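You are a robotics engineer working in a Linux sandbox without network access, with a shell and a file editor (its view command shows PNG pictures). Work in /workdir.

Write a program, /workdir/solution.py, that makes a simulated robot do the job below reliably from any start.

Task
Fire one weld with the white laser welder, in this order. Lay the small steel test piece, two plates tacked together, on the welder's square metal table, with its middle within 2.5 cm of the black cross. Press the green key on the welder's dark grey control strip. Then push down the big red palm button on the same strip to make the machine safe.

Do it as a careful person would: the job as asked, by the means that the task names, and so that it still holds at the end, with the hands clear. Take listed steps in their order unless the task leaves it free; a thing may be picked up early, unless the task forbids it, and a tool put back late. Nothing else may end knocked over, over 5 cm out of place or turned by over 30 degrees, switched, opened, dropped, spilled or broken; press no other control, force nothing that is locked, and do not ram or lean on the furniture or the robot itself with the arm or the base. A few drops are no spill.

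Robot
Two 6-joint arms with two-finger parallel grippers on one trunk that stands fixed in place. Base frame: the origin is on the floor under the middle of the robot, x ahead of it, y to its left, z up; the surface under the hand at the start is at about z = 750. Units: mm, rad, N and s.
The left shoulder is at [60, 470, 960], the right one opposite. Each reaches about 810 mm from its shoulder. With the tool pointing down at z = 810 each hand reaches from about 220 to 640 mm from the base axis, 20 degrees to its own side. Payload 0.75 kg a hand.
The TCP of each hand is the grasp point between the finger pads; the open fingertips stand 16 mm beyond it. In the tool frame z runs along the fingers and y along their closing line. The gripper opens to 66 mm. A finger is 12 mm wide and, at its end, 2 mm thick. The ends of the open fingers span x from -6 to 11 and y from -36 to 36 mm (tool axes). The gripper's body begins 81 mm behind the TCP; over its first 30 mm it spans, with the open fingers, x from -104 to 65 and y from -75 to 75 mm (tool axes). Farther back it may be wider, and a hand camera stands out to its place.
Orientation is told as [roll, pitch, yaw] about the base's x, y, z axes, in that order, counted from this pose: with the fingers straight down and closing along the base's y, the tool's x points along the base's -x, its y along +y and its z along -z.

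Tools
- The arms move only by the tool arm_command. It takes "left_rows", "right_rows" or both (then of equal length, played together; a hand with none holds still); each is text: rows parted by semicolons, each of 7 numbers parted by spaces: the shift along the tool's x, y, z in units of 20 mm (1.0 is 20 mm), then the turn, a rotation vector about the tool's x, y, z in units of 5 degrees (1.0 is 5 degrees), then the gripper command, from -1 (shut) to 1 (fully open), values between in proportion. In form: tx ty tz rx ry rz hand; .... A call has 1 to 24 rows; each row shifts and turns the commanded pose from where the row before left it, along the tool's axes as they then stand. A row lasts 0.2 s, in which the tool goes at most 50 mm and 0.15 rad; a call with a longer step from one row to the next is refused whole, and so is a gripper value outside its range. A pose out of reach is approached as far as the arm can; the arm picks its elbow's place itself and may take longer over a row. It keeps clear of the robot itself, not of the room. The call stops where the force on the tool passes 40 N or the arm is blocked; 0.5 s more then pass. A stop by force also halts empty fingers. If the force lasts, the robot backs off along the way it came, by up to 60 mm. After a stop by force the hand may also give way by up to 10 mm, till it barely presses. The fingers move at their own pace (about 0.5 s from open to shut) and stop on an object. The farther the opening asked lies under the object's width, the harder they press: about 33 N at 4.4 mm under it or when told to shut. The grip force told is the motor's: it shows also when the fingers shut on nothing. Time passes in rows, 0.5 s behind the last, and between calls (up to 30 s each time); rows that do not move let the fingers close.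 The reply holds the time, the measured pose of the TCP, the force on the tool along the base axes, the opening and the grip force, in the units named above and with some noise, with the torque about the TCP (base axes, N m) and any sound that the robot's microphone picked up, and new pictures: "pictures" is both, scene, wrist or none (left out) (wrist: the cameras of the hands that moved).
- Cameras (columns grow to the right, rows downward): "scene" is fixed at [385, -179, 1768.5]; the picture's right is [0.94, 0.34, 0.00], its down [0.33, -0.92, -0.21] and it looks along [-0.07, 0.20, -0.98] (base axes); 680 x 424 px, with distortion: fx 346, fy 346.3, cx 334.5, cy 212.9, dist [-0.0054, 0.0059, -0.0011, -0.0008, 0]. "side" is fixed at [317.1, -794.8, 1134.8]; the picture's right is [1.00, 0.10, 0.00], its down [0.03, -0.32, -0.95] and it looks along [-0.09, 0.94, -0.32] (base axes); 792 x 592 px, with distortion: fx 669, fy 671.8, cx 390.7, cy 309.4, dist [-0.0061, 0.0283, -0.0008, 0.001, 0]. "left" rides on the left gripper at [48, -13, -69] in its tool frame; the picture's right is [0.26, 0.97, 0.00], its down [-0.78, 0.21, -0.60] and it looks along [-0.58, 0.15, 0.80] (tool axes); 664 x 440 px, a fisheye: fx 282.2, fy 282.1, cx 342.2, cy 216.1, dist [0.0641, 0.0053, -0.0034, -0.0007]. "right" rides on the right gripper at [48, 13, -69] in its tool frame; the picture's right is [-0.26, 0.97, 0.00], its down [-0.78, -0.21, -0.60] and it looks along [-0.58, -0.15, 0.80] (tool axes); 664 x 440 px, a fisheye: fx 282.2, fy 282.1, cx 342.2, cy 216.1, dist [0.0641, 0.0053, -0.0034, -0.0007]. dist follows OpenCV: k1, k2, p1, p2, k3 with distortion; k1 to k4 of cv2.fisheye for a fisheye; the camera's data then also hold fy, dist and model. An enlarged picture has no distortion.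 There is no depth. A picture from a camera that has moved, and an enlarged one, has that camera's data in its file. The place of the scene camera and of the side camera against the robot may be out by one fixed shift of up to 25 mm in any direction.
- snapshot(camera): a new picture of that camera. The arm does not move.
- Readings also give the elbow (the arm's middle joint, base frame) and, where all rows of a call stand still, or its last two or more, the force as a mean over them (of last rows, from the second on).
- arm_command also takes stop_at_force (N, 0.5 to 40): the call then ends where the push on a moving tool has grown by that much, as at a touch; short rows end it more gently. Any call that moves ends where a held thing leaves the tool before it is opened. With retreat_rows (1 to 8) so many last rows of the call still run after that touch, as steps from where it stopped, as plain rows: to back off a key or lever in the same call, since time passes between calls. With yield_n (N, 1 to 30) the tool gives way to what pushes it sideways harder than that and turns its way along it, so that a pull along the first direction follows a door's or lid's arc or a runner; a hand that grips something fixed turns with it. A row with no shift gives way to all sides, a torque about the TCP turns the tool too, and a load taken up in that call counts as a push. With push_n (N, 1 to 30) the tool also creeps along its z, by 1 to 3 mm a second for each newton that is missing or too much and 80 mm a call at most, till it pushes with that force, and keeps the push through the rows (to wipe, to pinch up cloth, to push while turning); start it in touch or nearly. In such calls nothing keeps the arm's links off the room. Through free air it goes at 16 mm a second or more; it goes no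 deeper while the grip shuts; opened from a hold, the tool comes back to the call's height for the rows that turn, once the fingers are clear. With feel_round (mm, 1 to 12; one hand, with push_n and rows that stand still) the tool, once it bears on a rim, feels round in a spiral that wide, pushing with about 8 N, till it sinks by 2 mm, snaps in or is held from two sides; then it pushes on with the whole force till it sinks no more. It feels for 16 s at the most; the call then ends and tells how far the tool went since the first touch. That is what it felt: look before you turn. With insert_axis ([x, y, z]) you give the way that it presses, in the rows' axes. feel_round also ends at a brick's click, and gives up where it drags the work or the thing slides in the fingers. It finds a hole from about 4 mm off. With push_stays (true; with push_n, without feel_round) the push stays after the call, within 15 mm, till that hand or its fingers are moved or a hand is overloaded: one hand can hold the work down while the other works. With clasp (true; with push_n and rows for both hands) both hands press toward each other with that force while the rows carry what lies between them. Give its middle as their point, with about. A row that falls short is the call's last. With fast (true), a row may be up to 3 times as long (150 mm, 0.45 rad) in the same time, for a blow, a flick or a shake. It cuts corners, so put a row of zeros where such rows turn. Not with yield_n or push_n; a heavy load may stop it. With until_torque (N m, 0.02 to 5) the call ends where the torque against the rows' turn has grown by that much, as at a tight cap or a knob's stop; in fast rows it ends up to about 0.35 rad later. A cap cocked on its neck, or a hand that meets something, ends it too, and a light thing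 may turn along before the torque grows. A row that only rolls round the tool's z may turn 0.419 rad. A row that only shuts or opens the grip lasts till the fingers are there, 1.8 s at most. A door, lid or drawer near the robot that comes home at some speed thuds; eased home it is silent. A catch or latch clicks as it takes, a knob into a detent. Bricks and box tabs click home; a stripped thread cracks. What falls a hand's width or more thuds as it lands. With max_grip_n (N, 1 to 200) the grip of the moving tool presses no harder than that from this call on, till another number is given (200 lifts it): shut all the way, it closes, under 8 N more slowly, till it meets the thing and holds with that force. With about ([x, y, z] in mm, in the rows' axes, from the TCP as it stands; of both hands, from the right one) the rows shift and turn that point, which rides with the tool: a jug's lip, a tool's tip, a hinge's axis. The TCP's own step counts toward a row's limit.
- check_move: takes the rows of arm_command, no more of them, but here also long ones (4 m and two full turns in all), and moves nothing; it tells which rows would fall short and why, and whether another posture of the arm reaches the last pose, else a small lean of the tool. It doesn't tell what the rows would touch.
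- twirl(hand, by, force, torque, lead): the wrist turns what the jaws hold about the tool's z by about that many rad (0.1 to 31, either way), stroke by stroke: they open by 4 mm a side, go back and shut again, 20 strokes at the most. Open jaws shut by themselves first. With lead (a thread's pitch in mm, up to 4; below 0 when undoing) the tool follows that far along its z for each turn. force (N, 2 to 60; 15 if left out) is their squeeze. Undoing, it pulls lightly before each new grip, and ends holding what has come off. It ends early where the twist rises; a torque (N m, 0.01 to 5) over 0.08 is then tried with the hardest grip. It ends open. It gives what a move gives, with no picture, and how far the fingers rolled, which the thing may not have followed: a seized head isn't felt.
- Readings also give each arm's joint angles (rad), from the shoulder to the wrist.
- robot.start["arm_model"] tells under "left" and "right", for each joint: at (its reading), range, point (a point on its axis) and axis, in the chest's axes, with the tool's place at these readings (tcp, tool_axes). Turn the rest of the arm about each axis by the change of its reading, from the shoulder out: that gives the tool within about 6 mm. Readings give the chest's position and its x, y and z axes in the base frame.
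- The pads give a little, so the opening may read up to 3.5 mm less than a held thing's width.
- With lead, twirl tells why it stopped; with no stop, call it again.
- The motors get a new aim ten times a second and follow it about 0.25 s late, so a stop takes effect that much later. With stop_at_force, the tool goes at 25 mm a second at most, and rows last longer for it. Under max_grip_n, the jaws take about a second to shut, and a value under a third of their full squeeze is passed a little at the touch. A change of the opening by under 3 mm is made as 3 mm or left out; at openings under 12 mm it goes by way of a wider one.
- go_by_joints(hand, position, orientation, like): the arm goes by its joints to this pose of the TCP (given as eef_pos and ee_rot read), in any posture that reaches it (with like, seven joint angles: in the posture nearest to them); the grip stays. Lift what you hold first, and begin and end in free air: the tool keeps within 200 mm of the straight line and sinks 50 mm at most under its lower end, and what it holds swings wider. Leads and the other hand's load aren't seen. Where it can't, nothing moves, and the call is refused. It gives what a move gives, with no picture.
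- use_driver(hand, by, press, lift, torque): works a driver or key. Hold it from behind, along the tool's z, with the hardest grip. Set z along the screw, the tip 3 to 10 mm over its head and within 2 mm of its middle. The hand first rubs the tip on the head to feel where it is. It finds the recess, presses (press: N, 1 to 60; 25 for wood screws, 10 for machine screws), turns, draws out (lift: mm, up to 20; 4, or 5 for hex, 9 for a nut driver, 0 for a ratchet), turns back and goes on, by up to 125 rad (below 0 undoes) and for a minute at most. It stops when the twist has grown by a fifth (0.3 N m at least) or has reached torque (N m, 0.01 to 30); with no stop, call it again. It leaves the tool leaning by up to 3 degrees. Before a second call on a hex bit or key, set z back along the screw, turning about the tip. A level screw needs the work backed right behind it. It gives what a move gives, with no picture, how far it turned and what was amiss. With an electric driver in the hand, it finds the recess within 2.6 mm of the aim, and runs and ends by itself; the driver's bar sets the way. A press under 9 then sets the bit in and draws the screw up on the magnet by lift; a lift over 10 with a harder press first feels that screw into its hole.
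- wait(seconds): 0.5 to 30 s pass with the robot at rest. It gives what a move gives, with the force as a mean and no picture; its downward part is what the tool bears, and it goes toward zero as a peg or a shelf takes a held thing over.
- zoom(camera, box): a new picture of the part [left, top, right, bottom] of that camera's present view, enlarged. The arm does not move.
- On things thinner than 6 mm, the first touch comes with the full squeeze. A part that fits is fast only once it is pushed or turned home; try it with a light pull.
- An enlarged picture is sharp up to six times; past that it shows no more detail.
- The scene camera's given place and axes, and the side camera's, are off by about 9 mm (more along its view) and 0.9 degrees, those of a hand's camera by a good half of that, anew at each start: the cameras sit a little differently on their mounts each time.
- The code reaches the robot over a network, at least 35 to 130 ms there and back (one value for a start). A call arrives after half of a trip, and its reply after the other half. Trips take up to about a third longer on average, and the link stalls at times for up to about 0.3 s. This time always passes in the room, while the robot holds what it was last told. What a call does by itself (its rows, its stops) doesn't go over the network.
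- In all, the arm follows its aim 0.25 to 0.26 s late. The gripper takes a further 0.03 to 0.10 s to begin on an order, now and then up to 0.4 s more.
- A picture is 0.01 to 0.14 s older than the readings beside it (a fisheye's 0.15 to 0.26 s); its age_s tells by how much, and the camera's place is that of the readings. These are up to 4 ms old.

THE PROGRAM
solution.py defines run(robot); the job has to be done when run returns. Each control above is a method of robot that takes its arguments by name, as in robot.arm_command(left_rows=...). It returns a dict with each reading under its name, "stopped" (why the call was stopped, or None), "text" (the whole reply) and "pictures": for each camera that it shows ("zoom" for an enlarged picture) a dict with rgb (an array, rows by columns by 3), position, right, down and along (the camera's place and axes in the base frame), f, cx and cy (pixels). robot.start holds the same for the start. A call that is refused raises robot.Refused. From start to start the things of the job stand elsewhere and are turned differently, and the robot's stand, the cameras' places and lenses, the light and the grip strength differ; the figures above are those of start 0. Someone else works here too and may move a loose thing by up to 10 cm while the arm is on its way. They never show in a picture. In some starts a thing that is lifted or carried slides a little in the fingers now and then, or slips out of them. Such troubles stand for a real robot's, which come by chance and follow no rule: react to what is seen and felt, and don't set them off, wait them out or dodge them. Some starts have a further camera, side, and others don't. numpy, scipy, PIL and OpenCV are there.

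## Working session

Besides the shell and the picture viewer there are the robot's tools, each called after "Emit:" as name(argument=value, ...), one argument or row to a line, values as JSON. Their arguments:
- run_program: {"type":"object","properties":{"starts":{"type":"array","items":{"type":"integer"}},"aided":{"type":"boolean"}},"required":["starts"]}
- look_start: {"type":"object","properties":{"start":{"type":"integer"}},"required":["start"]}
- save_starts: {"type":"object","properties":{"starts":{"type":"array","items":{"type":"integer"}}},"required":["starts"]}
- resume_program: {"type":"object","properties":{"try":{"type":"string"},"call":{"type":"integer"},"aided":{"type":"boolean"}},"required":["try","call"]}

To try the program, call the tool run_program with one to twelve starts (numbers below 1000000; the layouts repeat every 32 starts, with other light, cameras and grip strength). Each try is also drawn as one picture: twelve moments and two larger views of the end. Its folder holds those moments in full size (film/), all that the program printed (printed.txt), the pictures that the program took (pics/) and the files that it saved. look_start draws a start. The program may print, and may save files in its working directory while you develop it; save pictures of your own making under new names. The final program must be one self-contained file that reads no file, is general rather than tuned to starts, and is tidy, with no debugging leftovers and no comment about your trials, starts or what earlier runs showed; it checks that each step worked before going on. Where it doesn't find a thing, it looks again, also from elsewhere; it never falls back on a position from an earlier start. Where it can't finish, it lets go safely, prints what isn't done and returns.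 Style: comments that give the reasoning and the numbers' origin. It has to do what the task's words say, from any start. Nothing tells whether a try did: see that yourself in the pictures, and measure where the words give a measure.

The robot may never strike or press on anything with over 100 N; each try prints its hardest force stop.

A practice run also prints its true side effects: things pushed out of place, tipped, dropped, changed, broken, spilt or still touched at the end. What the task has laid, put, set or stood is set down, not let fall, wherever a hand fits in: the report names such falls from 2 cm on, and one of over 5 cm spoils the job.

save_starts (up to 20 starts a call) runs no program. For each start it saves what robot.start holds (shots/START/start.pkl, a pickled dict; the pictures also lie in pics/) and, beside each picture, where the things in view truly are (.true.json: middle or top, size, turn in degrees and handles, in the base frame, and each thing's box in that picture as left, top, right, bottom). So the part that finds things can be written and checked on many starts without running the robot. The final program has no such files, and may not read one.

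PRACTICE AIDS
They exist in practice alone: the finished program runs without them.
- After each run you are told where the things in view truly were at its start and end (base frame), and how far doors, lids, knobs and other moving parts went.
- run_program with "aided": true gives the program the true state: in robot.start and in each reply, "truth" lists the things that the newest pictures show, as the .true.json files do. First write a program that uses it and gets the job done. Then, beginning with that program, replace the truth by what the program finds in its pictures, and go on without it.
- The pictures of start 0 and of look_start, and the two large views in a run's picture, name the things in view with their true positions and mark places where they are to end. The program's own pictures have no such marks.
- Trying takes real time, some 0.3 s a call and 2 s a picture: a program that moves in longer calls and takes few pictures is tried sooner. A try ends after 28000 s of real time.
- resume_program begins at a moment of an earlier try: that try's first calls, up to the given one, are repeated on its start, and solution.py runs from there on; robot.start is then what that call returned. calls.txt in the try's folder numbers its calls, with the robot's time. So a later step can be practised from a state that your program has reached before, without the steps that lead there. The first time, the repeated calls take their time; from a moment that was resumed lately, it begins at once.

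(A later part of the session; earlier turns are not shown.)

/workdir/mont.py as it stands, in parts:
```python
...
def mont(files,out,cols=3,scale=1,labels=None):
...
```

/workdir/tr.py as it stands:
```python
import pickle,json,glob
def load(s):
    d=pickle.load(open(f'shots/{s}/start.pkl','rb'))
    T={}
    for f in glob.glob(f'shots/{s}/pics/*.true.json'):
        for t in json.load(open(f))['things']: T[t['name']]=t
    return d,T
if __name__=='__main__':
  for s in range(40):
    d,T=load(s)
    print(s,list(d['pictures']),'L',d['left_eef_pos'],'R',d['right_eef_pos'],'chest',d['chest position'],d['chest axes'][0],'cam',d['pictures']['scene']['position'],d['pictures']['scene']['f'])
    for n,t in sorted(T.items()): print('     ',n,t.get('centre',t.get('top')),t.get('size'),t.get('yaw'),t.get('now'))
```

View /workdir/v/a.png

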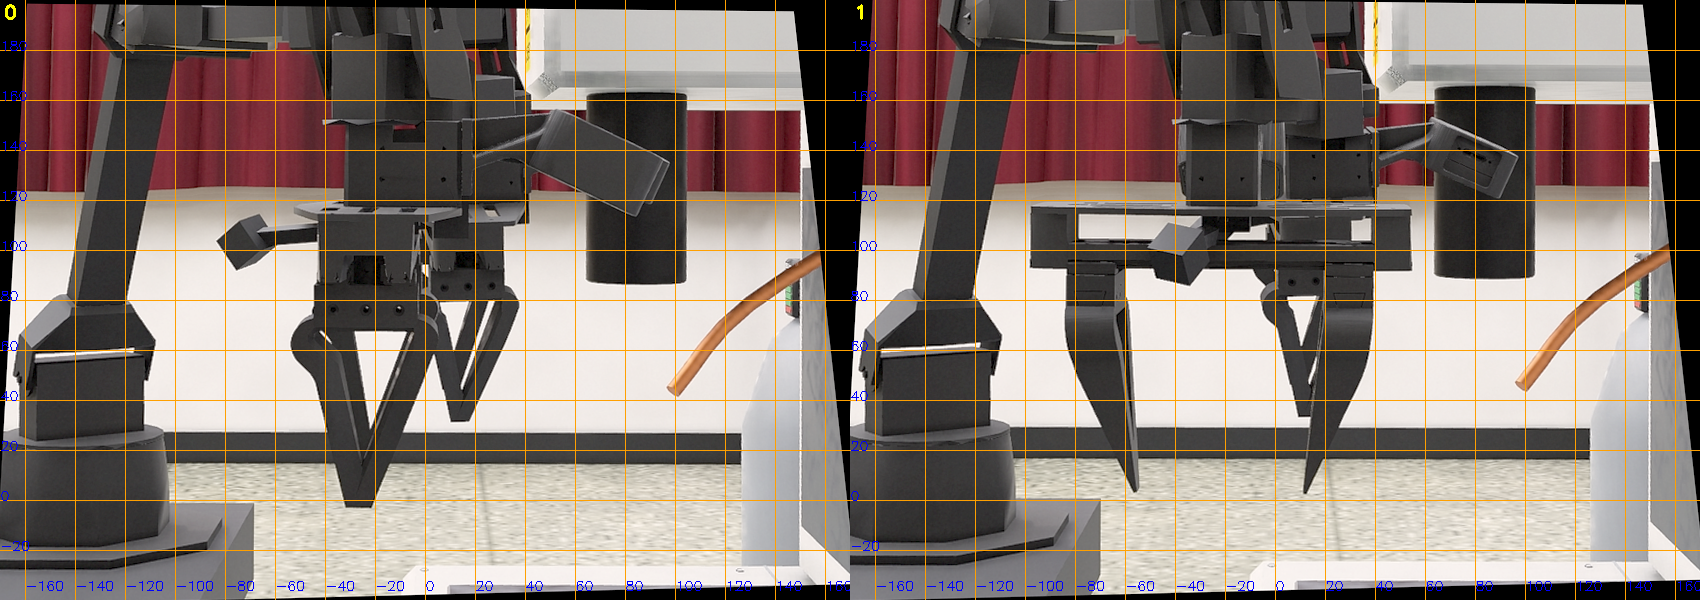

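```bash
cd /workdir; mkdir -p src; cat > src/a_core.py <<'E'
import itertools
from collections import namedtuple

import cv2
import numpy as np
from scipy import ndimage
from scipy.spatial.transform import Rotation

UP = np.array([0.0, 0.0, 1.0])


class Trouble(Exception):
    """A step that did not work out."""


# ------------------------------------------------------------------ poses
def pose(position=(0, 0, 0), axes=np.eye(3)):
    T = np.eye(4)
    T[:3, :3], T[:3, 3] = axes, position
    return T


def nudge(step):
    """The pose change of a shift (first three) and a rotation vector (last three)."""
    return pose(step[:3], Rotation.from_rotvec(step[3:6]).as_matrix())


def between(A, B):
    """The step, in A's axes, with A @ nudge(step) == B."""
    D = np.linalg.inv(A) @ B
    return np.r_[D[:3, 3], Rotation.from_matrix(D[:3, :3]).as_rotvec()]


def turn(axes, *angles):
    return Rotation.from_euler(axes, angles if len(angles) > 1 else angles[0]).as_matrix()


def carry(T, points):
    return np.asarray(points, float) @ T[:3, :3].T + T[:3, 3]


def raised(T, height):
    return pose(height * UP) @ T


def corners(xs, ys, zs):
    return np.array(list(itertools.product(xs, ys, zs)), float)


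def rings(centre, *radii_and_heights):
    a = np.linspace(0, 2 * np.pi, 24, endpoint=False)
    return np.vstack([np.c_[centre[0] + r * np.cos(a), centre[1] + r * np.sin(a), np.full(24, z)]
                      for r, z in radii_and_heights])


E
cat > src/c_view.py <<'E'
# ------------------------------------------------------------------ pictures
class View:
    """A picture with its lens, and its colour layers for outline fitting."""

    def __init__(self, picture):
        self.lens = picture
        self.given = pose(picture["position"], Rotation.from_matrix(
            np.c_[picture["right"], picture["down"], picture["along"]]).as_matrix())
        self.camera = None      # its pose in the welder's frame, once that is known
        self.shown = {}         # part -> (outline points in view, share of them found)
        rgb = cv2.GaussianBlur(picture["rgb"].astype(np.float32), (0, 0), 0.7)
        # The bright part of any view is white paint or steel: scaling by it takes
        # out exposure and colour cast.
        level = rgb.min(2)
        low, high = np.percentile(level, [75, 95])
        rgb /= np.median(rgb[(level >= low) & (level <= high)], axis=0) + 1
        r, g, b = rgb.transpose(2, 0, 1)
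        self.grey = rgb.mean(2)
        size = rgb.max(2) + 0.1
        self.layers = np.stack([-np.log(self.grey + 0.15), (b - np.maximum(r, g)) / size,
                                (g - np.maximum(r, b)) / size, (r - np.maximum(g, b)) / size,
                                (np.minimum(r, g) - b) / size])
        self.usable = np.zeros(level.shape, np.uint8)
        self.usable[2:-2, 2:-2] = 1
        if picture.get("model") == "fisheye":       # black outside the image circle
            v, u = np.indices(level.shape)
            half = level.shape[1] / 2
            self.usable[np.hypot(u - half, v - level.shape[0] / 2) > half - 6] = 0

    def pixels(self, camera, points):
        c = (np.asarray(points, float) - camera[:3, 3]) @ camera[:3, :3]
        lens, d = self.lens, self.lens.get("dist", np.zeros(5))
        if lens.get("model") == "fisheye":
            r = np.hypot(c[..., 0], c[..., 1]) + 1e-9
            t = np.minimum(np.arctan2(r, c[..., 2]), 1.7)
            k = t * np.polyval([d[3], d[2], d[1], d[0], 1], t * t) / r
            x, y = c[..., 0] * k, c[..., 1] * k
        else:
            depth = np.maximum(c[..., 2], 1.0)
            a, b = c[..., 0] / depth, c[..., 1] / depth
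            r2 = a * a + b * b
            k = np.polyval([d[4], d[1], d[0], 1], np.minimum(r2, 2))
            x = a * k + 2 * d[2] * a * b + d[3] * (r2 + 2 * a * a)
            y = b * k + d[2] * (r2 + 2 * b * b) + 2 * d[3] * a * b
        return np.stack([lens["cx"] + lens["f"] * x,
                         lens["cy"] + lens.get("fy", lens["f"]) * y], -1)

    def sample(self, image, uv):
        return ndimage.map_coordinates(image, [uv[..., 1], uv[..., 0]], order=1, mode="nearest")

    def sees(self, uv):
        return ndimage.map_coordinates(self.usable, [uv[..., 1], uv[..., 0]], order=0) > 0

    def hide(self, camera, solid):
        """Leave out the pixels that a convex solid covers, and a rim round them."""
        points, _ = outline(solid, camera[:3, 3])
        shape = np.round(self.pixels(camera, points)).astype(np.int32)
        cv2.fillPoly(self.usable, [shape], 0)
        cv2.polylines(self.usable, [shape], True, 0, 9)


def outline(solid, eye):
    """Points 0.5 mm apart round a convex solid as seen from eye, and their tangents."""
    ahead = np.clip(eye, solid.min(0), solid.max(0)) - eye
    if not ahead.any():
        ahead = solid.mean(0) - eye
    local = Rotation.align_vectors([UP], [ahead])[0].apply(solid - eye)
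    flat = (local[:, :2] / np.maximum(local[:, 2:], 1e-3)).astype(np.float32)
    ring = solid[cv2.convexHull(flat, returnPoints=False)[:, 0]]
    points, tangents = [], []
    for a, b in zip(ring, np.roll(ring, -1, 0)):
        length = np.linalg.norm(b - a)
        count = int(2 * length) + 1
        points.append(a + (b - a) * ((np.arange(count) + 0.5) / count)[:, None])
        tangents.append(np.tile((b - a) / (length + 1e-9), (count, 1)))
    return np.vstack(points), np.vstack(tangents)


class Edges:
    """The outlines of some parts in one view, as points a few pixels apart."""

    def __init__(self, view, camera, parts):
        self.view = view
        found = []
        for name, part in parts.items():
            points, tangents = outline(part.solid, camera[:3, 3])
            uv = view.pixels(camera, points)
            way = view.pixels(camera, points + 0.5 * tangents) - uv
            length = np.linalg.norm(way, axis=1) + 1e-9
            keep = np.diff(np.cumsum(length) // part.spacing, prepend=0) > 0
            keep &= view.sees(uv) & (points[:, 2] >= part.above)
            outward = np.c_[way[:, 1], -way[:, 0]] / length[:, None]
            found.append((points[keep], outward[keep], np.full(keep.sum(), part.layer),
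                          np.full(keep.sum(), name)))
        self.points, self.outward, self.layer, self.part = map(np.concatenate, zip(*found))

    def contrast(self, uv, reach):
        """How much more of its part's colour lies inside each point than outside."""
        rows, columns = self.view.usable.shape
        total, usable = 0, 1
        for side in (1, -1):
            at = uv - side * reach * self.outward
            u, v = np.clip(at[..., 0], 0, columns - 1), np.clip(at[..., 1], 0, rows - 1)
            total = total + side * ndimage.map_coordinates(
                self.view.layers, [np.broadcast_to(self.layer, u.shape), v, u],
                order=int(reach < 2))
            usable = usable & self.view.usable[v.astype(int), u.astype(int)]
        return total * usable

    def match(self, camera, reach):
        """The best edge within reach pixels of each point, and whether it is one."""
        uv = self.view.pixels(camera, self.points)
        offsets = np.arange(-reach, reach + 0.1, 0.25)
        strength = self.contrast(uv + offsets[:, None, None] * self.outward, 1.2)
        best = (strength * (1 - 0.5 * (offsets[:, None] / reach) ** 2)).argmax(0)
        return uv + offsets[best, None] * self.outward, strength.max(0) > 0.08


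def refine(view, guess, spread, parts, step):
    """Pull the parts' outlines onto the picture's edges by moving the camera."""
    prior = np.linalg.inv(spread)
    for reach in (12, 8, 5, 3, 3):
        edges = Edges(view, guess @ nudge(step), parts)
        target, real = edges.match(guess @ nudge(step), reach)

        def misses(s):
            uv = view.pixels(guess @ nudge(s), edges.points)
            return ((uv - target) * edges.outward).sum(1)

        slope = np.stack([misses(step + 1e-4 * e) - misses(step) for e in np.eye(6)], 1) / 1e-4
        for _ in range(4):
            miss = misses(step)
            # Neighbouring points err together, so each counts as good to 2 pixels only.
            weight = real / (1 + (3 * miss / reach) ** 2) ** 2 / 2.0 ** 2
            knowledge = prior + slope.T @ (weight[:, None] * slope)
            step = step - np.linalg.solve(knowledge, slope.T @ (weight * miss) + prior @ step)
    on = real & (np.abs(misses(step)) < 1.5)
    shown = {name: ((edges.part == name).sum(), on[edges.part == name].mean())
             for name in set(edges.part)}
    return Fit(on.sum() - 0.5 * step @ prior @ step, step, np.linalg.inv(knowledge), shown,
               on.sum(), on.sum() / max(len(on), 1))


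Fit = namedtuple("Fit", "merit step spread shown points share")


def fit_camera(view, guess, spread, parts):
    """The step from a guessed camera pose (covariance: spread) to the true one.

    Poses drawn from the spread are ranked by coarse contrast, and the best are
    refined, since a single descent can catch on the wrong edge.
    """
    edges = Edges(view, guess, parts)
    steps = np.random.default_rng(0).multivariate_normal(np.zeros(6), 1.5 * spread, 1500)
    uv = np.array([view.pixels(guess @ nudge(s), edges.points) for s in steps])
    rank = np.argsort(-sum(np.clip(edges.contrast(uv, r), -0.3, 0.3).sum(1) for r in (5, 14)))
    fits = [refine(view, guess, spread, parts, s) for s in [np.zeros(6), *steps[rank[:7]]]]
    return max(fits, key=lambda fit: fit.merit)


E
cat > ba.py <<'E'
import sys,time
exec(open('src/a_core.py').read()); exec(open('src/c_view.py').read())
from tr import *; from mont import *
from scipy.optimize import least_squares
np.set_printoptions(precision=1,suppress=True,linewidth=200)
Part=namedtuple('Part','solid layer spacing above',defaults=[-1e9])
D0=np.diag([-1.,1,-1])
def tool(d,h): return pose(d[h+'_eef_pos'],turn('xyz',*d[h+'_ee_rot'])@D0)
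def cbox(x0,x1,y0,y1,z0,z1,c):
    return np.vstack([corners((x0,x1),(y0+c,y1-c),(z0+c,z1-c)),corners((x0+c,x1-c),(y0,y1),(z0+c,z1-c)),corners((x0+c,x1-c),(y0+c,y1-c),(z0,z1))])
G=dict(sx0=-150,sx1=-45,sy0=-780,sy1=-220,sz=750.5,px0=-90,px1=90,py0=-100,py1=100,pz=790.3,cl=24,cw=2.5,bx0=130,bx1=470,by0=-690,by1=-350,bz0=750,bz1=855,bc=8,kr=10,kz=759,yr=28,rr=20,rz0=769,rz1=776)
def welder(g):
    g=type('g',(),g)
    return dict(strip=Part(corners((g.sx0,g.sx1),(g.sy0,g.sy1),[g.sz]),0,6),patch=Part(corners((g.px0,g.px1),(g.py0,g.py1),[g.pz]),0,8),
     c1=Part(corners((-g.cl,g.cl),(-g.cw,g.cw),[g.pz]),0,5),c2=Part(corners((-g.cw,g.cw),(-g.cl,g.cl),[g.pz]),0,5),
     box=Part(cbox(g.bx0,g.bx1,g.by0,g.by1,g.bz0,g.bz1,g.bc),1,8),key=Part(rings((-90,-420),(g.kr,753),(g.kr,g.kz)),2,3),
     collar=Part(rings((-90,-700),(g.yr,751.5)),4,5),red=Part(rings((-90,-700),(g.rr,g.rz0),(g.rr,g.rz1),(15,781)),3,4))
def draw(v,cam,parts):
    im=v.lens['rgb'][...,::-1].copy(); im[v.usable==0]=im[v.usable==0]//2+np.uint8([0,0,60])
    e=Edges(v,cam,parts); t,ok=e.match(cam,3); uv=v.pixels(cam,e.points); ok&=np.linalg.norm(t-uv,axis=1)<1.5
    for u,k in zip(uv,ok): cv2.circle(im,(int(u[0]+.5),int(u[1]+.5)),1,(0,255,0) if k else (0,0,255),-1)
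    return im
def bundle(items,G,make,sig):
    """items: (view,guess,spread,step,arg); Gauss-Newton on shape, cameras eliminated"""
    K=list(G); g0=np.array([G[k] for k in K],float); g=g0.copy()
    for it in range(5):
        A=np.eye(len(K))/sig**2; b=(g-g0)/sig**2
        for n,(v,gu,sp,st,arg) in enumerate(items):
            parts=make(dict(zip(K,g)),*arg); st=refine(v,gu,sp,parts,st).step; items[n]=(v,gu,sp,st,arg); cam=gu@nudge(st)
            e=Edges(v,cam,parts); t,ok=e.match(cam,6 if it<2 else 3)
            ms=lambda s,P:((v.pixels(gu@nudge(s),P)-t)*e.outward).sum(1); m=ms(st,e.points)
            Jc=np.stack([ms(st+1e-4*x,e.points)-m for x in np.eye(6)],1)/1e-4
            # each point as a mix of two vertices
            Wt={}
            for name,p in parts.items():
                sel=np.nonzero(e.part==name)[0]; S=p.solid; i,j=np.triu_indices(len(S),1); d=S[j]-S[i]
                rel=e.points[sel][:,None]-S[i]; tt=np.clip((rel*d).sum(2)/((d*d).sum(1)+1e-9),0,1); k=np.linalg.norm(rel-tt[...,None]*d,axis=2).argmin(1)
                Wt[name]=(sel,i[k],j[k],tt[np.arange(len(sel)),k][:,None])
            Jg=[]
            for x in np.eye(len(K)):
                pp=make(dict(zip(K,g+.01*x)),*arg); P=e.points.copy()
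                for name,(sel,i,j,tt) in Wt.items(): dS=pp[name].solid-parts[name].solid; P[sel]+=dS[i]*(1-tt)+dS[j]*tt
                Jg.append((ms(st,P)-m)/.01)
            Jg=np.stack(Jg,1); w=(ok/(1+(m/(3 if it<2 else 1))**2)**2)[:,None]; pr=np.linalg.inv(sp)
            C=np.linalg.inv(pr+Jc.T@(w*Jc)); B=Jg.T@(w*Jc)
            A+=Jg.T@(w*Jg)-B@C@B.T; b=b+Jg.T@(w[:,0]*m)-B@C@(Jc.T@(w[:,0]*m)+pr@st)
        g-=np.linalg.solve(A,b)
    return {k:round(float(x),1) for k,x in zip(K,g)}
F=dict(xa=-3,xb=9,yi=33,yo=35,xc=-13,xd=16,yj=33,yp=46)
def fingers(g,w):
    g=type('g',(),g); h=w/2-33
    S=np.vstack([corners((g.xa,g.xb),(g.yi+h,g.yo+h),[16]),corners((g.xc,g.xd),(g.yj+h,g.yp+h),[-15])])
    return dict(a=Part(S,0,2.5,-14),b=Part(S*[1,-1,1],0,2.5,-14))
if __name__=='__main__':
    items=[]
    if sys.argv[1]=='w':
        sp=np.diag([15.]*3+[.05]*3)**2
        for s in range(0,40,2):
            d,T=load(s); o=np.array(T['laser welder table']['top'])*[1,1,0]
            for h in('left','right','scene'):
                v=View(d['pictures'][h]); gu=pose(-o)@v.given
                if h!='scene': v.usable[cv2.dilate(cv2.erode((v.lens['rgb'].max(2)<50).astype(np.uint8),np.ones((5,5))),np.ones((13,13)))>0]=0
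                f=fit_camera(v,gu,sp,welder(G))
                if f.share>.4: items.append((v,gu,sp,f.step,()))
                else: print(s,h,f.points,f.share)
        g=bundle(items,G,welder,10); print(g); mk=welder
    else:
        sp=np.diag([4.]*3+[.008]*3)**2
        for s in range(40):
            d,T=load(s)
            for h in('left','right'):
                v=View(d['pictures'][h]); gu=np.linalg.inv(tool(d,h))@v.given; w=d[h+'_grip_width']
                f=fit_camera(v,gu,sp,fingers(F,w))
                if f.share>.3: items.append((v,gu,sp,f.step,(w,)))
                else: print(s,h,f.points,f.share)
        g=bundle(items,F,fingers,10); print(g); mk=fingers
        X=np.array([np.r_[i[1][:3,:3]@i[3][:3],np.degrees(i[3][3:])] for i in items]); print(X.mean(0),X.std(0),abs(X).max(0))
    print(np.round([refine(v,gu,sp,mk(g,*a),st).share*100 for v,gu,sp,st,a in items]).astype(int))
    mont([draw(v,gu@nudge(st),mk(g,*a)) for v,gu,sp,st,a in items[:6]],f'v/{sys.argv[1]}.png',3,.9)
E
export OMP_NUM_THREADS=1; (time python3 ba.py w) > w.txt 2>&1 & (time python3 ba.py f) > f.txt 2>&1; wait; cat w.txt f.txt
```

```text
{'sx0': -149.7, 'sx1': -45.7, 'sy0': -779.5, 'sy1': -220.2, 'sz': 750.2, 'px0': -90.4, 'px1': 88.7, 'py0': -99.7, 'py1': 99.0, 'pz': 790.5, 'cl': 23.7, 'cw': 3.4, 'bx0': 130.2, 'bx1': 430.7, 'by0': -698.0, 'by1': -350.8, 'bz0': 750.4, 'bz1': 861.5, 'bc': 8.5, 'kr': 10.2, 'kz': 761.5, 'yr': 30.3, 'rr': 19.4, 'rz0': 776.7, 'rz1': 785.8}
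[ 87  92  92  88  90  90  87  96  86  92  95  79  91  95  91  90  95  86  90  93  80  92  95  90  88  96  81  89  90  93  92  99  81  90  94  88  90  95  85  81  91  79  90  93  88  88  95  79  85
 100  82  89  94  91  86  93  92  92  94  72]

real	0m50.315s
user	0m49.063s
sys	0m0.954s
{'xa': -0.8, 'xb': 8.9, 'yi': 32.9, 'yo': 34.5, 'xc': -11.7, 'xd': 15.2, 'yj': 35.8, 'yp': 47.7}
[ 0.  -1.2  0.3 -0.  -0.   0.1] [3.8 3.  5.  0.2 0.2 0.4] [10.4  7.7 11.1  0.5  0.6  1.3]
[100  96  97  90 100  98  98  99  99  87 100  95 100  89 100  90  99  85  90  97 100  85 100  85 100  96  99 100 100  96  95  87  90  95 100  90  99  86  99  95  90  69 100  99 100  93  98 100  99
  95  99  97  90  91 100  96 100  86  98  88  91  99  91  98  99  94  96  84  97 100  98  95 100  86  99  90 100  96  95  94]

real	0m33.674s
user	0m32.250s
sys	0m1.062s
```

```bash
cd /workdir; python3 -c "
import cv2,numpy as np
a=cv2.imread('v/w.png');b=cv2.imread('v/f.png');cv2.imwrite('v/a.png',np.vstack([a[:396,:1794],b[:300,:1794]]))"
```

```text
(no output)
```

View /workdir/v/a.png

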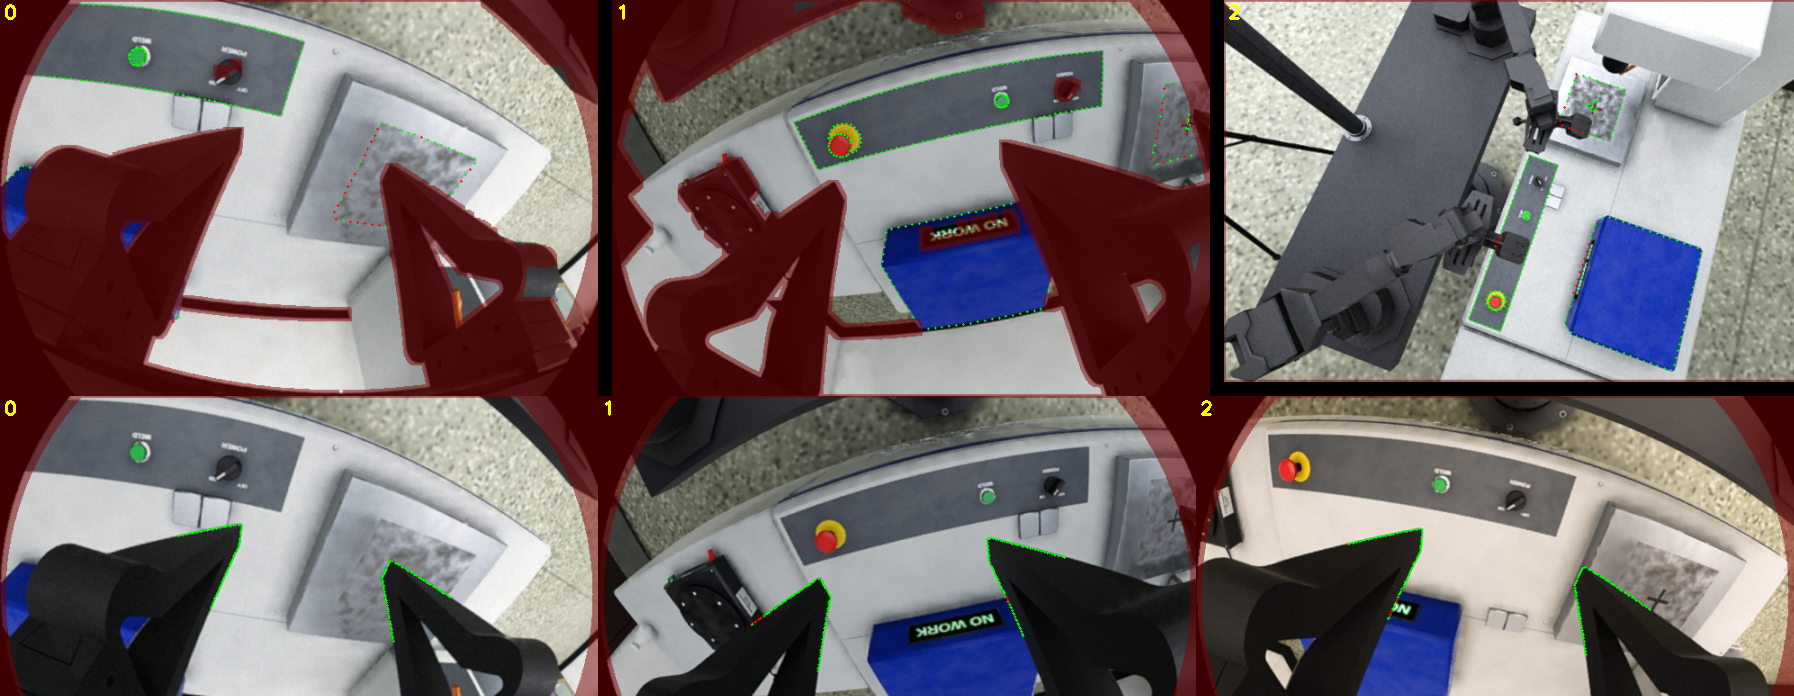

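```bash
cd /workdir; cat > an.py <<'E'
from ba import *
G=dict(sx0=-150,sx1=-45.5,sy0=-780,sy1=-220,sz=750.3,px0=-90,px1=90,py0=-100,py1=100,pz=790.4,cl=24,cw=3,bx0=130,bx1=430,by0=-699,by1=-350.5,bz0=750,bz1=861,bc=8.5,kr=10,kz=761,yr=30,rr=19.5,rz0=777,rz1=786)
F={'xa': -0.8, 'xb': 8.9, 'yi': 32.9, 'yo': 34.5, 'xc': -11.7, 'xd': 15.2, 'yj': 35.8, 'yp': 47.7}
A,B,C,OFF=305.85,300.,199.75,.196
def fk(q,S):
    R=turn('ZY',q[0],q[1]+q[2]); e=S+turn('ZY',q[0],q[1]+OFF)[:,2]*A; w=e+R[:,2]*B; R=R@turn('ZYZ',*q[3:]); return pose(w+R[:,2]*C,R)
def ik(T,S):
    w=T[:3,3]-C*T[:3,2]-S; D=np.linalg.norm(w)
    q0=np.arctan2(w[1],w[0]); q1=np.arccos(w[2]/D)-np.arccos((A*A+D*D-B*B)/(2*A*D))-OFF; q2=np.arccos((D*D-A*A-B*B)/(2*A*B))+OFF
    return np.r_[q0,q1,q2,Rotation.from_matrix(turn('ZY',q0,q1+q2).T@T[:3,:3]).as_euler('ZYZ')]
SH={'left':np.array([60,470,960.]),'right':np.array([60,-470,960.])}
def body(w):
    h=w/2
    S=np.vstack([corners((-1,9),(h,h+2),[16]),corners((-27,30),(h+2,h+24),[-42]),corners((-29,30),(h+2,h+24),[-56]),corners((-22,22),(h+2,h+24),[-76])])
    return [S,S*[1,-1,1],corners((-22,22),(-75,75),(-100,-74))]
if __name__=='__main__':
    out=[]
    for s in map(int,sys.argv[1:]):
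        L=pickle.load(open(f'runs/004_start{s}/log.pkl','rb')); d0,T=load(s); o=np.array(T['laser welder table']['top'])*[1,1,0]; d0=L[0][1]
        for h in('left','right'):
            v=View(d0['pictures'][h]); gu=np.linalg.inv(tool(d0,h))@v.given; sp=np.diag([4.]*3+[.008]*3)**2
            M=gu@nudge(fit_camera(v,gu,sp,fingers(F,66)).step)
            for i,(tag,d) in enumerate(L):
                if h not in d.get('pictures',{}): continue
                v=View(d['pictures'][h]); w=d[h+'_grip_width']
                ff=refine(v,M,np.diag([2.]*3+[.002]*3)**2,fingers(F,w),np.zeros(6))
                for b in body(w): v.hide(M,b)
                Tr=tool(d,h); gu=pose(-o)@Tr@M
                f=fit_camera(v,gu,np.diag([12.]*3+[.05]*3)**2,welder(G)); Tt=pose(o)@gu@nudge(f.step)@np.linalg.inv(M)
                out.append(dict(s=s,h=h,i=i,Tr=Tr,Tt=Tt,M=M,cov=f.spread,n=f.points,share=f.share,fing=M[:3,:3]@ff.step[:3],fs=ff.share,w=w,im=draw(v,gu@nudge(f.step),welder(G)),cam=gu@nudge(f.step)))
    pickle.dump(out,open(f'an{sys.argv[1]}.pkl','wb'))
E
export OMP_NUM_THREADS=1; python3 an.py 0 1 15 17 & python3 an.py 18 27 30 7; wait; python3 -c "
from an import *
for s in (0,11,22):
  d,_=load(s)
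  for h in SH: print(ik(tool(d,h),SH[h])*1000,np.array(d[h+'_joint angles'])*1000)
O=pickle.load(open('an0.pkl','rb'))+pickle.load(open('an18.pkl','rb'))
for r in O:
    if r['s'] in(0,30): print(r['s'],r['h'][0],r['i'],r['Tt'][:3,3]-r['Tr'][:3,3],np.degrees(r['Tr'][:3,:3]@between(r['Tr'],r['Tt'])[3:]),r['n'],round(r['share'],2),np.sqrt(np.trace(r['cov'][:3,:3])).round(1),r['fing'])
I=[r for r in O if r['s']==30 and r['h']=='left'][4:]
mont([I[k]['im'] for k in (1,3,4,6,8,9)],'v/a.png',3,.9)
"
```

```text
[-916.5  355.1 1267.5   -4.  1533.4 -914.3] [ 916.  356.    0. 1267.    5. 1534.  915.]
[ 864.8   44.  1390.5   -1.2 1719.2  864.6] [ 866.   44.    0. 1391.   -2. 1719.  864.]
[ 665.5  383.7 1233.6    3.7 1535.4  667.4] [-665.  384.    0. 1234.   -3. 1534. -668.]
[ 489.2 -226.4 1910.7    2.  1467.6  487. ] [ 489. -225.    0. 1909.    2. 1470.  487.]
[-1005.8   930.7   257.3    -4.2  1967.9 -1005.3] [1007.  934.    0.  251.    3. 1972. 1005.]
[ 127.   -25.2 1529.1   -2.7 1648.1  126.8] [ 127.  -24.    0. 1529.   -2. 1649.  126.]
0 l 0 [ 9.2 12.5 -1. ] [ 6.  -2.6  3.6] 148 0.89 6.3 [ 0.1 -0.  -0.3]
0 l 12 [ 4.3  9.4 -1.6] [ 6.3 -2.4  5.1] 178 0.87 1.9 [ 0.4 -0.3  0.2]
0 l 13 [ 4.3  7.4 -0.2] [ 5.  -2.9  4.4] 119 0.74 1.9 [ 0.4 -0.3  0.2]
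0 l 14 [ 4.9  7.5 -0.3] [ 5.4 -2.4  4.3] 88 0.72 3.2 [ 0.1 -0.1 -0.4]
0 l 17 [ 0.7  6.1 -9.4] [6.  1.4 1.1] 170 0.97 1.8 [ 0.2 -0.2 -0.7]
0 l 18 [-1.4  4.7 -8.7] [5.9 1.8 0.1] 139 0.91 1.7 [ 0.2 -0.2 -0.5]
0 l 19 [-4.7  4.3 -8.1] [ 5.2  2.8 -0.4] 144 0.95 1.7 [ 0.1 -0.2 -0.3]
0 l 20 [-8.  -3.  -8.1] [ 3.4  3.1 -0.6] 143 0.72 0.9 [ 0.1 -0.1 -0.2]
0 l 21 [ -5.2 -12.2 -15. ] [ 1.9  3.2 -1.2] 122 0.61 2.0 [ 0.1 -0.1 -0.3]
0 l 25 [ -1.    7.8 -10.5] [6.5 1.  1.3] 143 0.83 1.8 [ 0.2 -0.1 -0.4]
0 l 26 [-2.9  6.2 -9.6] [6.4 1.1 0.4] 137 0.84 1.2 [ 0.2 -0.1 -0.6]
0 l 27 [-5.9  5.6 -8. ] [ 5.6  2.1 -0.4] 115 0.79 3.1 [ 0.1 -0.2 -0.3]
0 l 28 [-6.  -2.6 -6.9] [ 4.1  3.5 -1.3] 129 0.85 2.0 [ 0.  -0.2 -0.2]
0 l 29 [-13.5  -6.6  -6.2] [ 1.7  0.8 -1.1] 108 0.55 1.2 [ 0.1 -0.2 -0.2]
0 r 0 [1.9 2.5 3.4] [0.8 0.8 0.2] 252 0.93 3.2 [ 0.1  0.  -0.1]
0 r 1 [-0.2  2.4  2.2] [ 0.5 -0.3 -0.3] 227 1.0 1.8 [ 0.1  0.  -0.2]
0 r 7 [0.6 1.  1.6] [ 0.7  0.1 -0.5] 239 0.89 1.3 [0.5 0.1 0.3]
0 r 8 [-0.5  0.9  1.4] [ 0.9  0.5 -0.5] 222 0.87 1.3 [0.5 0.2 0.3]
0 r 9 [-0.1  1.   1.5] [ 0.8  0.8 -0.4] 210 0.77 0.9 [0.5 0.1 0.3]
30 l 0 [-1.9 -3.   3.8] [-2.  -0.3 -1.2] 192 0.9 1.9 [-0.  0.  0.]
30 l 7 [-2.  -3.5  3. ] [-1.8 -0.3 -1.1] 198 0.88 1.7 [ 0.4 -0.2  0.2]
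30 l 8 [-2.2 -4.   2.8] [-1.5 -0.2 -1.2] 122 0.78 2.1 [ 0.4 -0.2  0.2]
30 l 9 [-2.9 -4.2  3.1] [-1.6 -0.5 -1.2] 111 0.84 2.6 [-0.  -0.  -0.1]
30 l 12 [-1.3 -2.7  5.6] [-1.3 -1.5 -0.2] 120 0.98 1.5 [ 0.  -0.  -0.2]
30 l 13 [-0.8 -3.2  6.1] [-1.3 -1.7 -0.2] 141 0.99 1.2 [ 0.1  0.  -0.2]
30 l 14 [ 1.2 -1.8  2. ] [-0.7 -1.5  0.1] 152 0.96 1.3 [ 0.1 -0.1 -0.3]
30 l 15 [-1.   0.4  2.4] [ 0.5 -1.6  0.2] 135 0.84 1.3 [ 0.  -0.1  0. ]
30 l 16 [ 0.8 -2.5 -7.1] [ 0.4 -2.1  0.5] 118 0.51 1.2 [ 0.  -0.1 -0. ]
30 l 20 [-1.3 -0.5  4.8] [-1.6 -1.5 -0.1] 132 1.0 3.3 [ 0.  -0.1 -0.3]
30 l 21 [-0.4 -1.8  4.8] [-1.5 -1.6 -0.1] 116 1.0 3.3 [ 0.  -0.1 -0.1]
30 l 22 [ 0.3 -1.   2.4] [-0.9 -2.1 -0. ] 122 0.95 1.9 [ 0.  -0.1 -0.1]
30 l 23 [0.4 0.6 2.1] [ 0.4 -1.4 -0.1] 159 0.95 1.9 [-0.  -0.1 -0.1]
30 l 24 [-1.3  3.4  0.1] [ 0.8 -1.6  0.1] 137 0.59 1.3 [-0.  -0.1 -0.2]
30 r 0 [1.2 0.8 1.4] [-0.  -0.8 -0.5] 229 0.93 3.4 [ 0. -0.  0.]
30 r 1 [0.7 0.5 2.1] [-0.4 -0.6 -0.1] 217 1.0 2.1 [-0. -0.  0.]
30 r 2 [1.5 0.2 1.4] [-0.1 -0.   0.1] 209 0.9 1.4 [ 0.3 -0.4  0.5]
30 r 3 [-0.1  1.4  1.1] [ 0.4 -0.4  0.1] 216 0.89 1.3 [ 0.3 -0.4  0.6]
30 r 4 [0.3 1.7 1.4] [0.4 0.2 0.2] 199 0.87 0.9 [ 0.3 -0.4  0.5]
```

View /workdir/v/a.png

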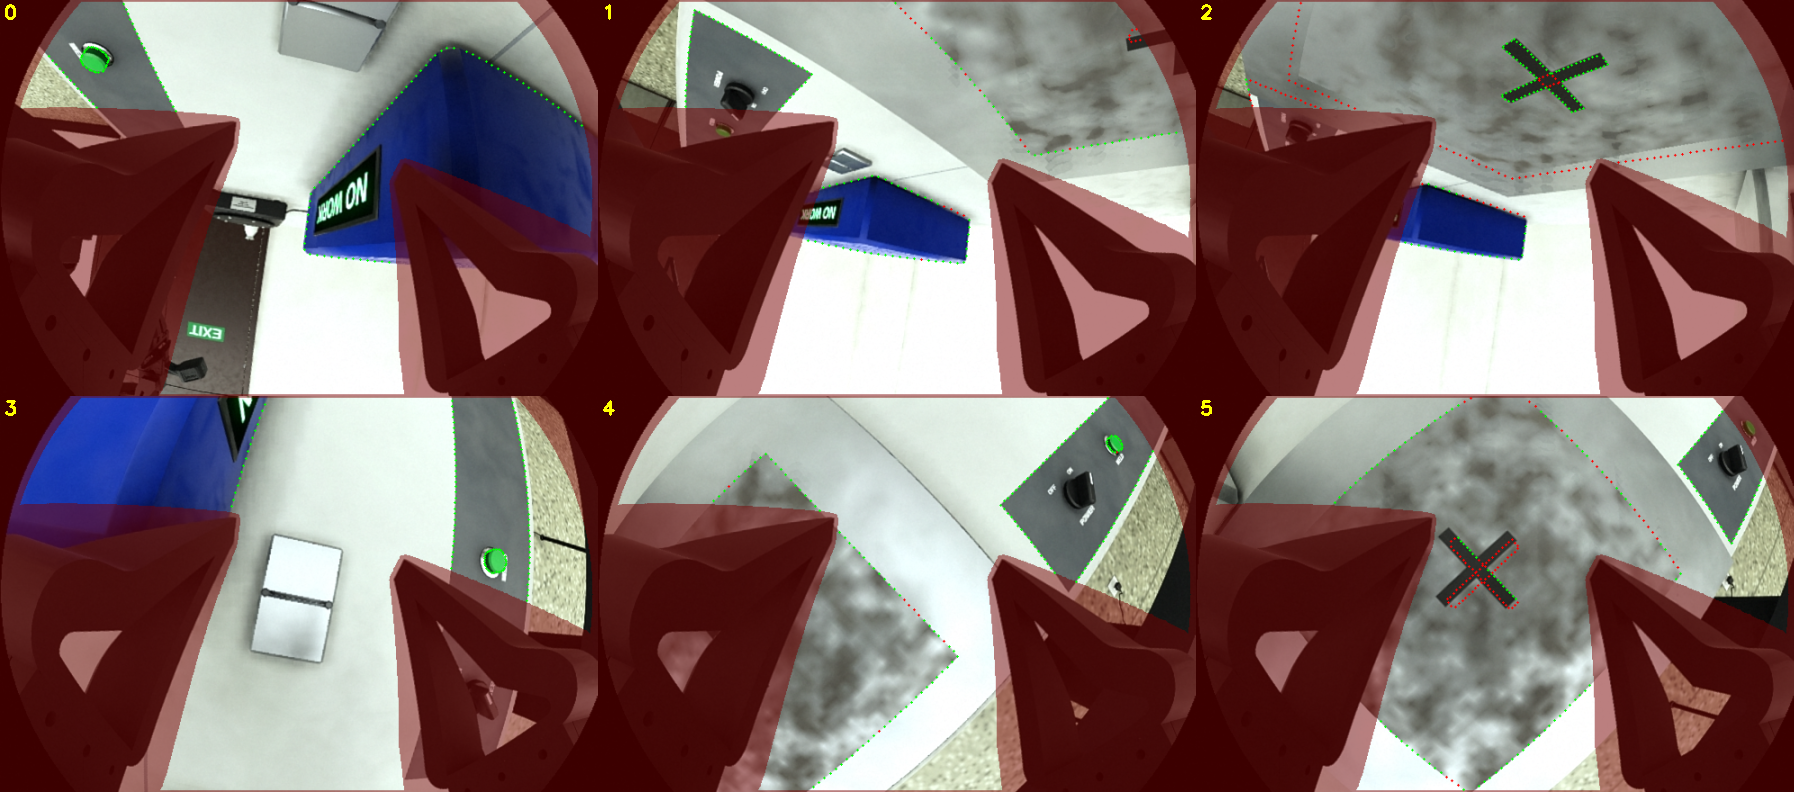

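```bash
cd /workdir; cat > an2.py <<'E'
from an import *
O=pickle.load(open('an0.pkl','rb'))+pickle.load(open('an18.pkl','rb'))
Ls={s:pickle.load(open(f'runs/004_start{s}/log.pkl','rb')) for s in (0,15,17,18,27,30,7,1)}
def w2(g):
    P=welder(g); g=type('g',(),g)
    P['c1']=Part(corners((-g.cl,g.cl),(-g.cw,g.cw),[g.cz]),0,5);P['c2']=Part(corners((-g.cw,g.cw),(-g.cl,g.cl),[g.cz]),0,5)
    P['red']=Part(rings((-90,-700),(g.rb,g.rzb),(g.rr,g.rz0),(g.rr,g.rz1),(g.rt,g.rzt)),3,4); return P
G.update(cl=25,cz=791,rb=17,rzb=775,rt=15,rzt=787,rz1=783,rr=20)
items=[]
for r in O:
    if r['s'] in(0,30,18,27,7) and r['i']>0:
        v=View(Ls[r['s']][r['i']][1]['pictures'][r['h']])
        for b in body(r['w']): v.hide(r['M'],b)
        items.append((v,r['cam'],np.diag([6.]*3+[.02]*3)**2,np.zeros(6),()))
for s in (0,3,13,1,5,21):
    d,T=load(s); o=np.array(T['laser welder table']['top'])*[1,1,0]; v=View(d['pictures']['side']); gu=pose(-o)@v.given; sp=np.diag([15.]*3+[.02]*3)**2
    items.append((v,gu,sp,fit_camera(v,gu,sp,w2(G)).step,()))
print(bundle(items,G,w2,5))
E
cat > an3.py <<'E'
from an import *
O=pickle.load(open('an0.pkl','rb'))+pickle.load(open('an18.pkl','rb'))
def lever(q):
    S=np.zeros(3);T=fk(q,S); u=np.array([np.cos(q[0]),np.sin(q[0]),0]); g=(T[:3,3]-110*T[:3,2])@u; return g/500,(g-A*np.sin(q[1]+OFF))/300
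for s in (0,15,17,18,27,30,7):
  for h in ('left',):
    I=[r for r in O if r['s']==s and r['h']==h and r['share']>.7]; S=SH[h]
    def f(x):
        res=[]
        for r in I:
            q=ik(r['Tr'],S); l=lever(q); T=fk(q+x[:6]+[0,x[6]*l[0],x[7]*l[1],0,0,0],S)@nudge(x[8:14])
            res.append(between(T,r['Tt'])*[1,1,1,200,200,200])
        return np.r_[np.ravel(res),x[:8]/.04,x[8:11]/1.5,x[11:]/.006]
    r=least_squares(f,np.zeros(14)); e=r.fun[:-14].reshape(-1,6)
    print(s,h,r.x[:8]*1000,r.x[8:11],r.x[11:]*1000,'rms',np.sqrt((e**2).mean(0)))
X=[]
for s in (0,27,30,7):
    L=pickle.load(open(f'runs/004_start{s}/log.pkl','rb')); last={h:ik(tool(L[0][1],h),SH[h]) for h in SH}
    for tag,d in L:
        if 'cmd' not in d: continue
        h,p,R=d['cmd']; Tc=pose(p,R); qc=ik(Tc,SH[h]); q=ik(tool(d,h),SH[h]); T0=fk(last[h],SH[h]); st=between(T0,Tc)
        way=np.zeros(6); qp=last[h]
        for t in np.linspace(0,1,20): qn=ik(T0@nudge(st*t),SH[h]); way=np.clip(way+(qn-qp)/.02,-1,1); qp=qn
        X.append(np.r_[qc-q,way,lever(q)]); last[h]=qc
X=np.array(X)
for j in range(6):
    l=X[:,12+(j==2)]; D=np.c_[X[:,6+j],X[:,6+j]*l,l,np.ones(len(l))]; c=np.linalg.lstsq(D,X[:,j],rcond=None)[0]
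    print(j,c*1000,'rms',(X[:,j].std()*1000).round(1),((X[:,j]-D@c).std()*1000).round(1))
ims=[]
for s,c in ((24,'side'),(21,'side'),(2,'side'),(11,'side'),(3,'scene'),(18,'scene')):
    d,T=load(s); o=np.array(T['laser welder table']['top'])*[1,1,0]; v=View(d['pictures'][c]); gu=pose(-o)@v.given
    cam=gu@nudge(fit_camera(v,gu,np.diag([15.]*3+[.012]*3)**2,welder(G)).step); im=v.lens['rgb'][...,::-1].copy()
    def line(a,b,col): cv2.polylines(im,[v.pixels(cam,np.linspace(a,b,10)).astype(np.int32)],False,col,1)
    for b in (((-70,200),(-110,110),(1170,1330)),((170,400),(-100,100),(750,1330)),((-130,150),(-160,160),(750,790)),((-250-o[0],170-o[0]),(-600-o[1],600-o[1]),(783,833))):
        P=corners(*b)
        for i in range(8):
            for k in(1,2,4):
                if not i&k: line(P[i],P[i|k],(0,0,255))
    P=rings((0,0),(35,1045))
    for i in range(24): line(P[i-1],P[i],(0,255,255))
    line([33,27,966],[72,45,1014],(0,255,0));line([235,85,1110],[72,45,1014],(0,255,0))
    ims.append(cv2.resize(im[:400,392:],None,fx=1.5,fy=1.5) if c=='side' else cv2.resize(im[:280,:400] if s==3 else im[:280,280:],None,fx=1.5,fy=1.5))
mont(ims,'v/a.png',3,1)
E
export OMP_NUM_THREADS=1; python3 an2.py > w.txt & python3 an3.py; wait; cat w.txt
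```

```text
0 left [-17.9  38.4 -15.9  97.9  76.4 -87.5  -1.3 -35.9] [-0.7  0.  -1.9] [ 2.1 -3.5 -2. ] rms [0.9 2.2 1.2 1.3 1.1 1.2]
15 left [ 15.1 -15.6  11.6 -38.4   3.   45.7   4.6  -1. ] [ 0.6 -0.   1.3] [ 0.  -1.9  1. ] rms [0.9 0.7 0.7 0.3 0.7 0.8]
17 left [ -2.3  -5.8 -11.1  -5.9  -4.4 -45.   -0.8  17.3] [-0.5  0.1  0.7] [-4.2 -6.1 -1. ] rms [0.7 0.4 0.5 0.4 0.6 0.2]
{'sx0': -150.2, 'sx1': -45.6, 'sy0': -780.1, 'sy1': -219.6, 'sz': 749.8, 'px0': -91.1, 'px1': 85.8, 'py0': -99.0, 'py1': 100.8, 'pz': 790.0, 'cl': 25.5, 'cw': 3.6, 'bx0': 130.3, 'bx1': 428.9, 'by0': -698.4, 'by1': -349.7, 'bz0': 752.1, 'bz1': 859.9, 'bc': 6.7, 'kr': 10.6, 'kz': 759.6, 'yr': 29.2, 'rr': 19.8, 'rz0': 777.4, 'rz1': 783.2, 'cz': 791.2, 'rb': 14.5, 'rzb': 771.1, 'rt': 11.8, 'rzt': 789.5}/workdir/an.py:9: RuntimeWarning: invalid value encountered in arccos
  q0=np.arctan2(w[1],w[0]); q1=np.arccos(w[2]/D)-np.arccos((A*A+D*D-B*B)/(2*A*D))-OFF; q2=np.arccos((D*D-A*A-B*B)/(2*A*B))+OFF
numpy/linalg/_linalg.py:2431: RuntimeWarning: invalid value encountered in det
  r = _umath_linalg.det(a, signature=signature)
Traceback (most recent call last):
  File "/workdir/an3.py", line 14, in <module>
    r=least_squares(f,np.zeros(14)); e=r.fun[:-14].reshape(-1,6)
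  File "/workdir/an3.py", line 11, in f
    q=ik(r['Tr'],S); l=lever(q); T=fk(q+x[:6]+[0,x[6]*l[0],x[7]*l[1],0,0,0],S)@nudge(x[8:14])
  File "/workdir/an.py", line 10, in ik
    return np.r_[q0,q1,q2,Rotation.from_matrix(turn('ZY',q0,q1+q2).T@T[:3,:3]).as_euler('ZYZ')]
                          ~~~~~~~~~~~~~~~~~~~~^^^^^^^^^^^^^^^^^^^^^^^^^^^^^^^^
  File "scipy/spatial/transform/_rotation.pyx", line 1159, in scipy.spatial.transform._rotation.Rotation.from_matrix
numpy.linalg.LinAlgError: SVD did not converge
```

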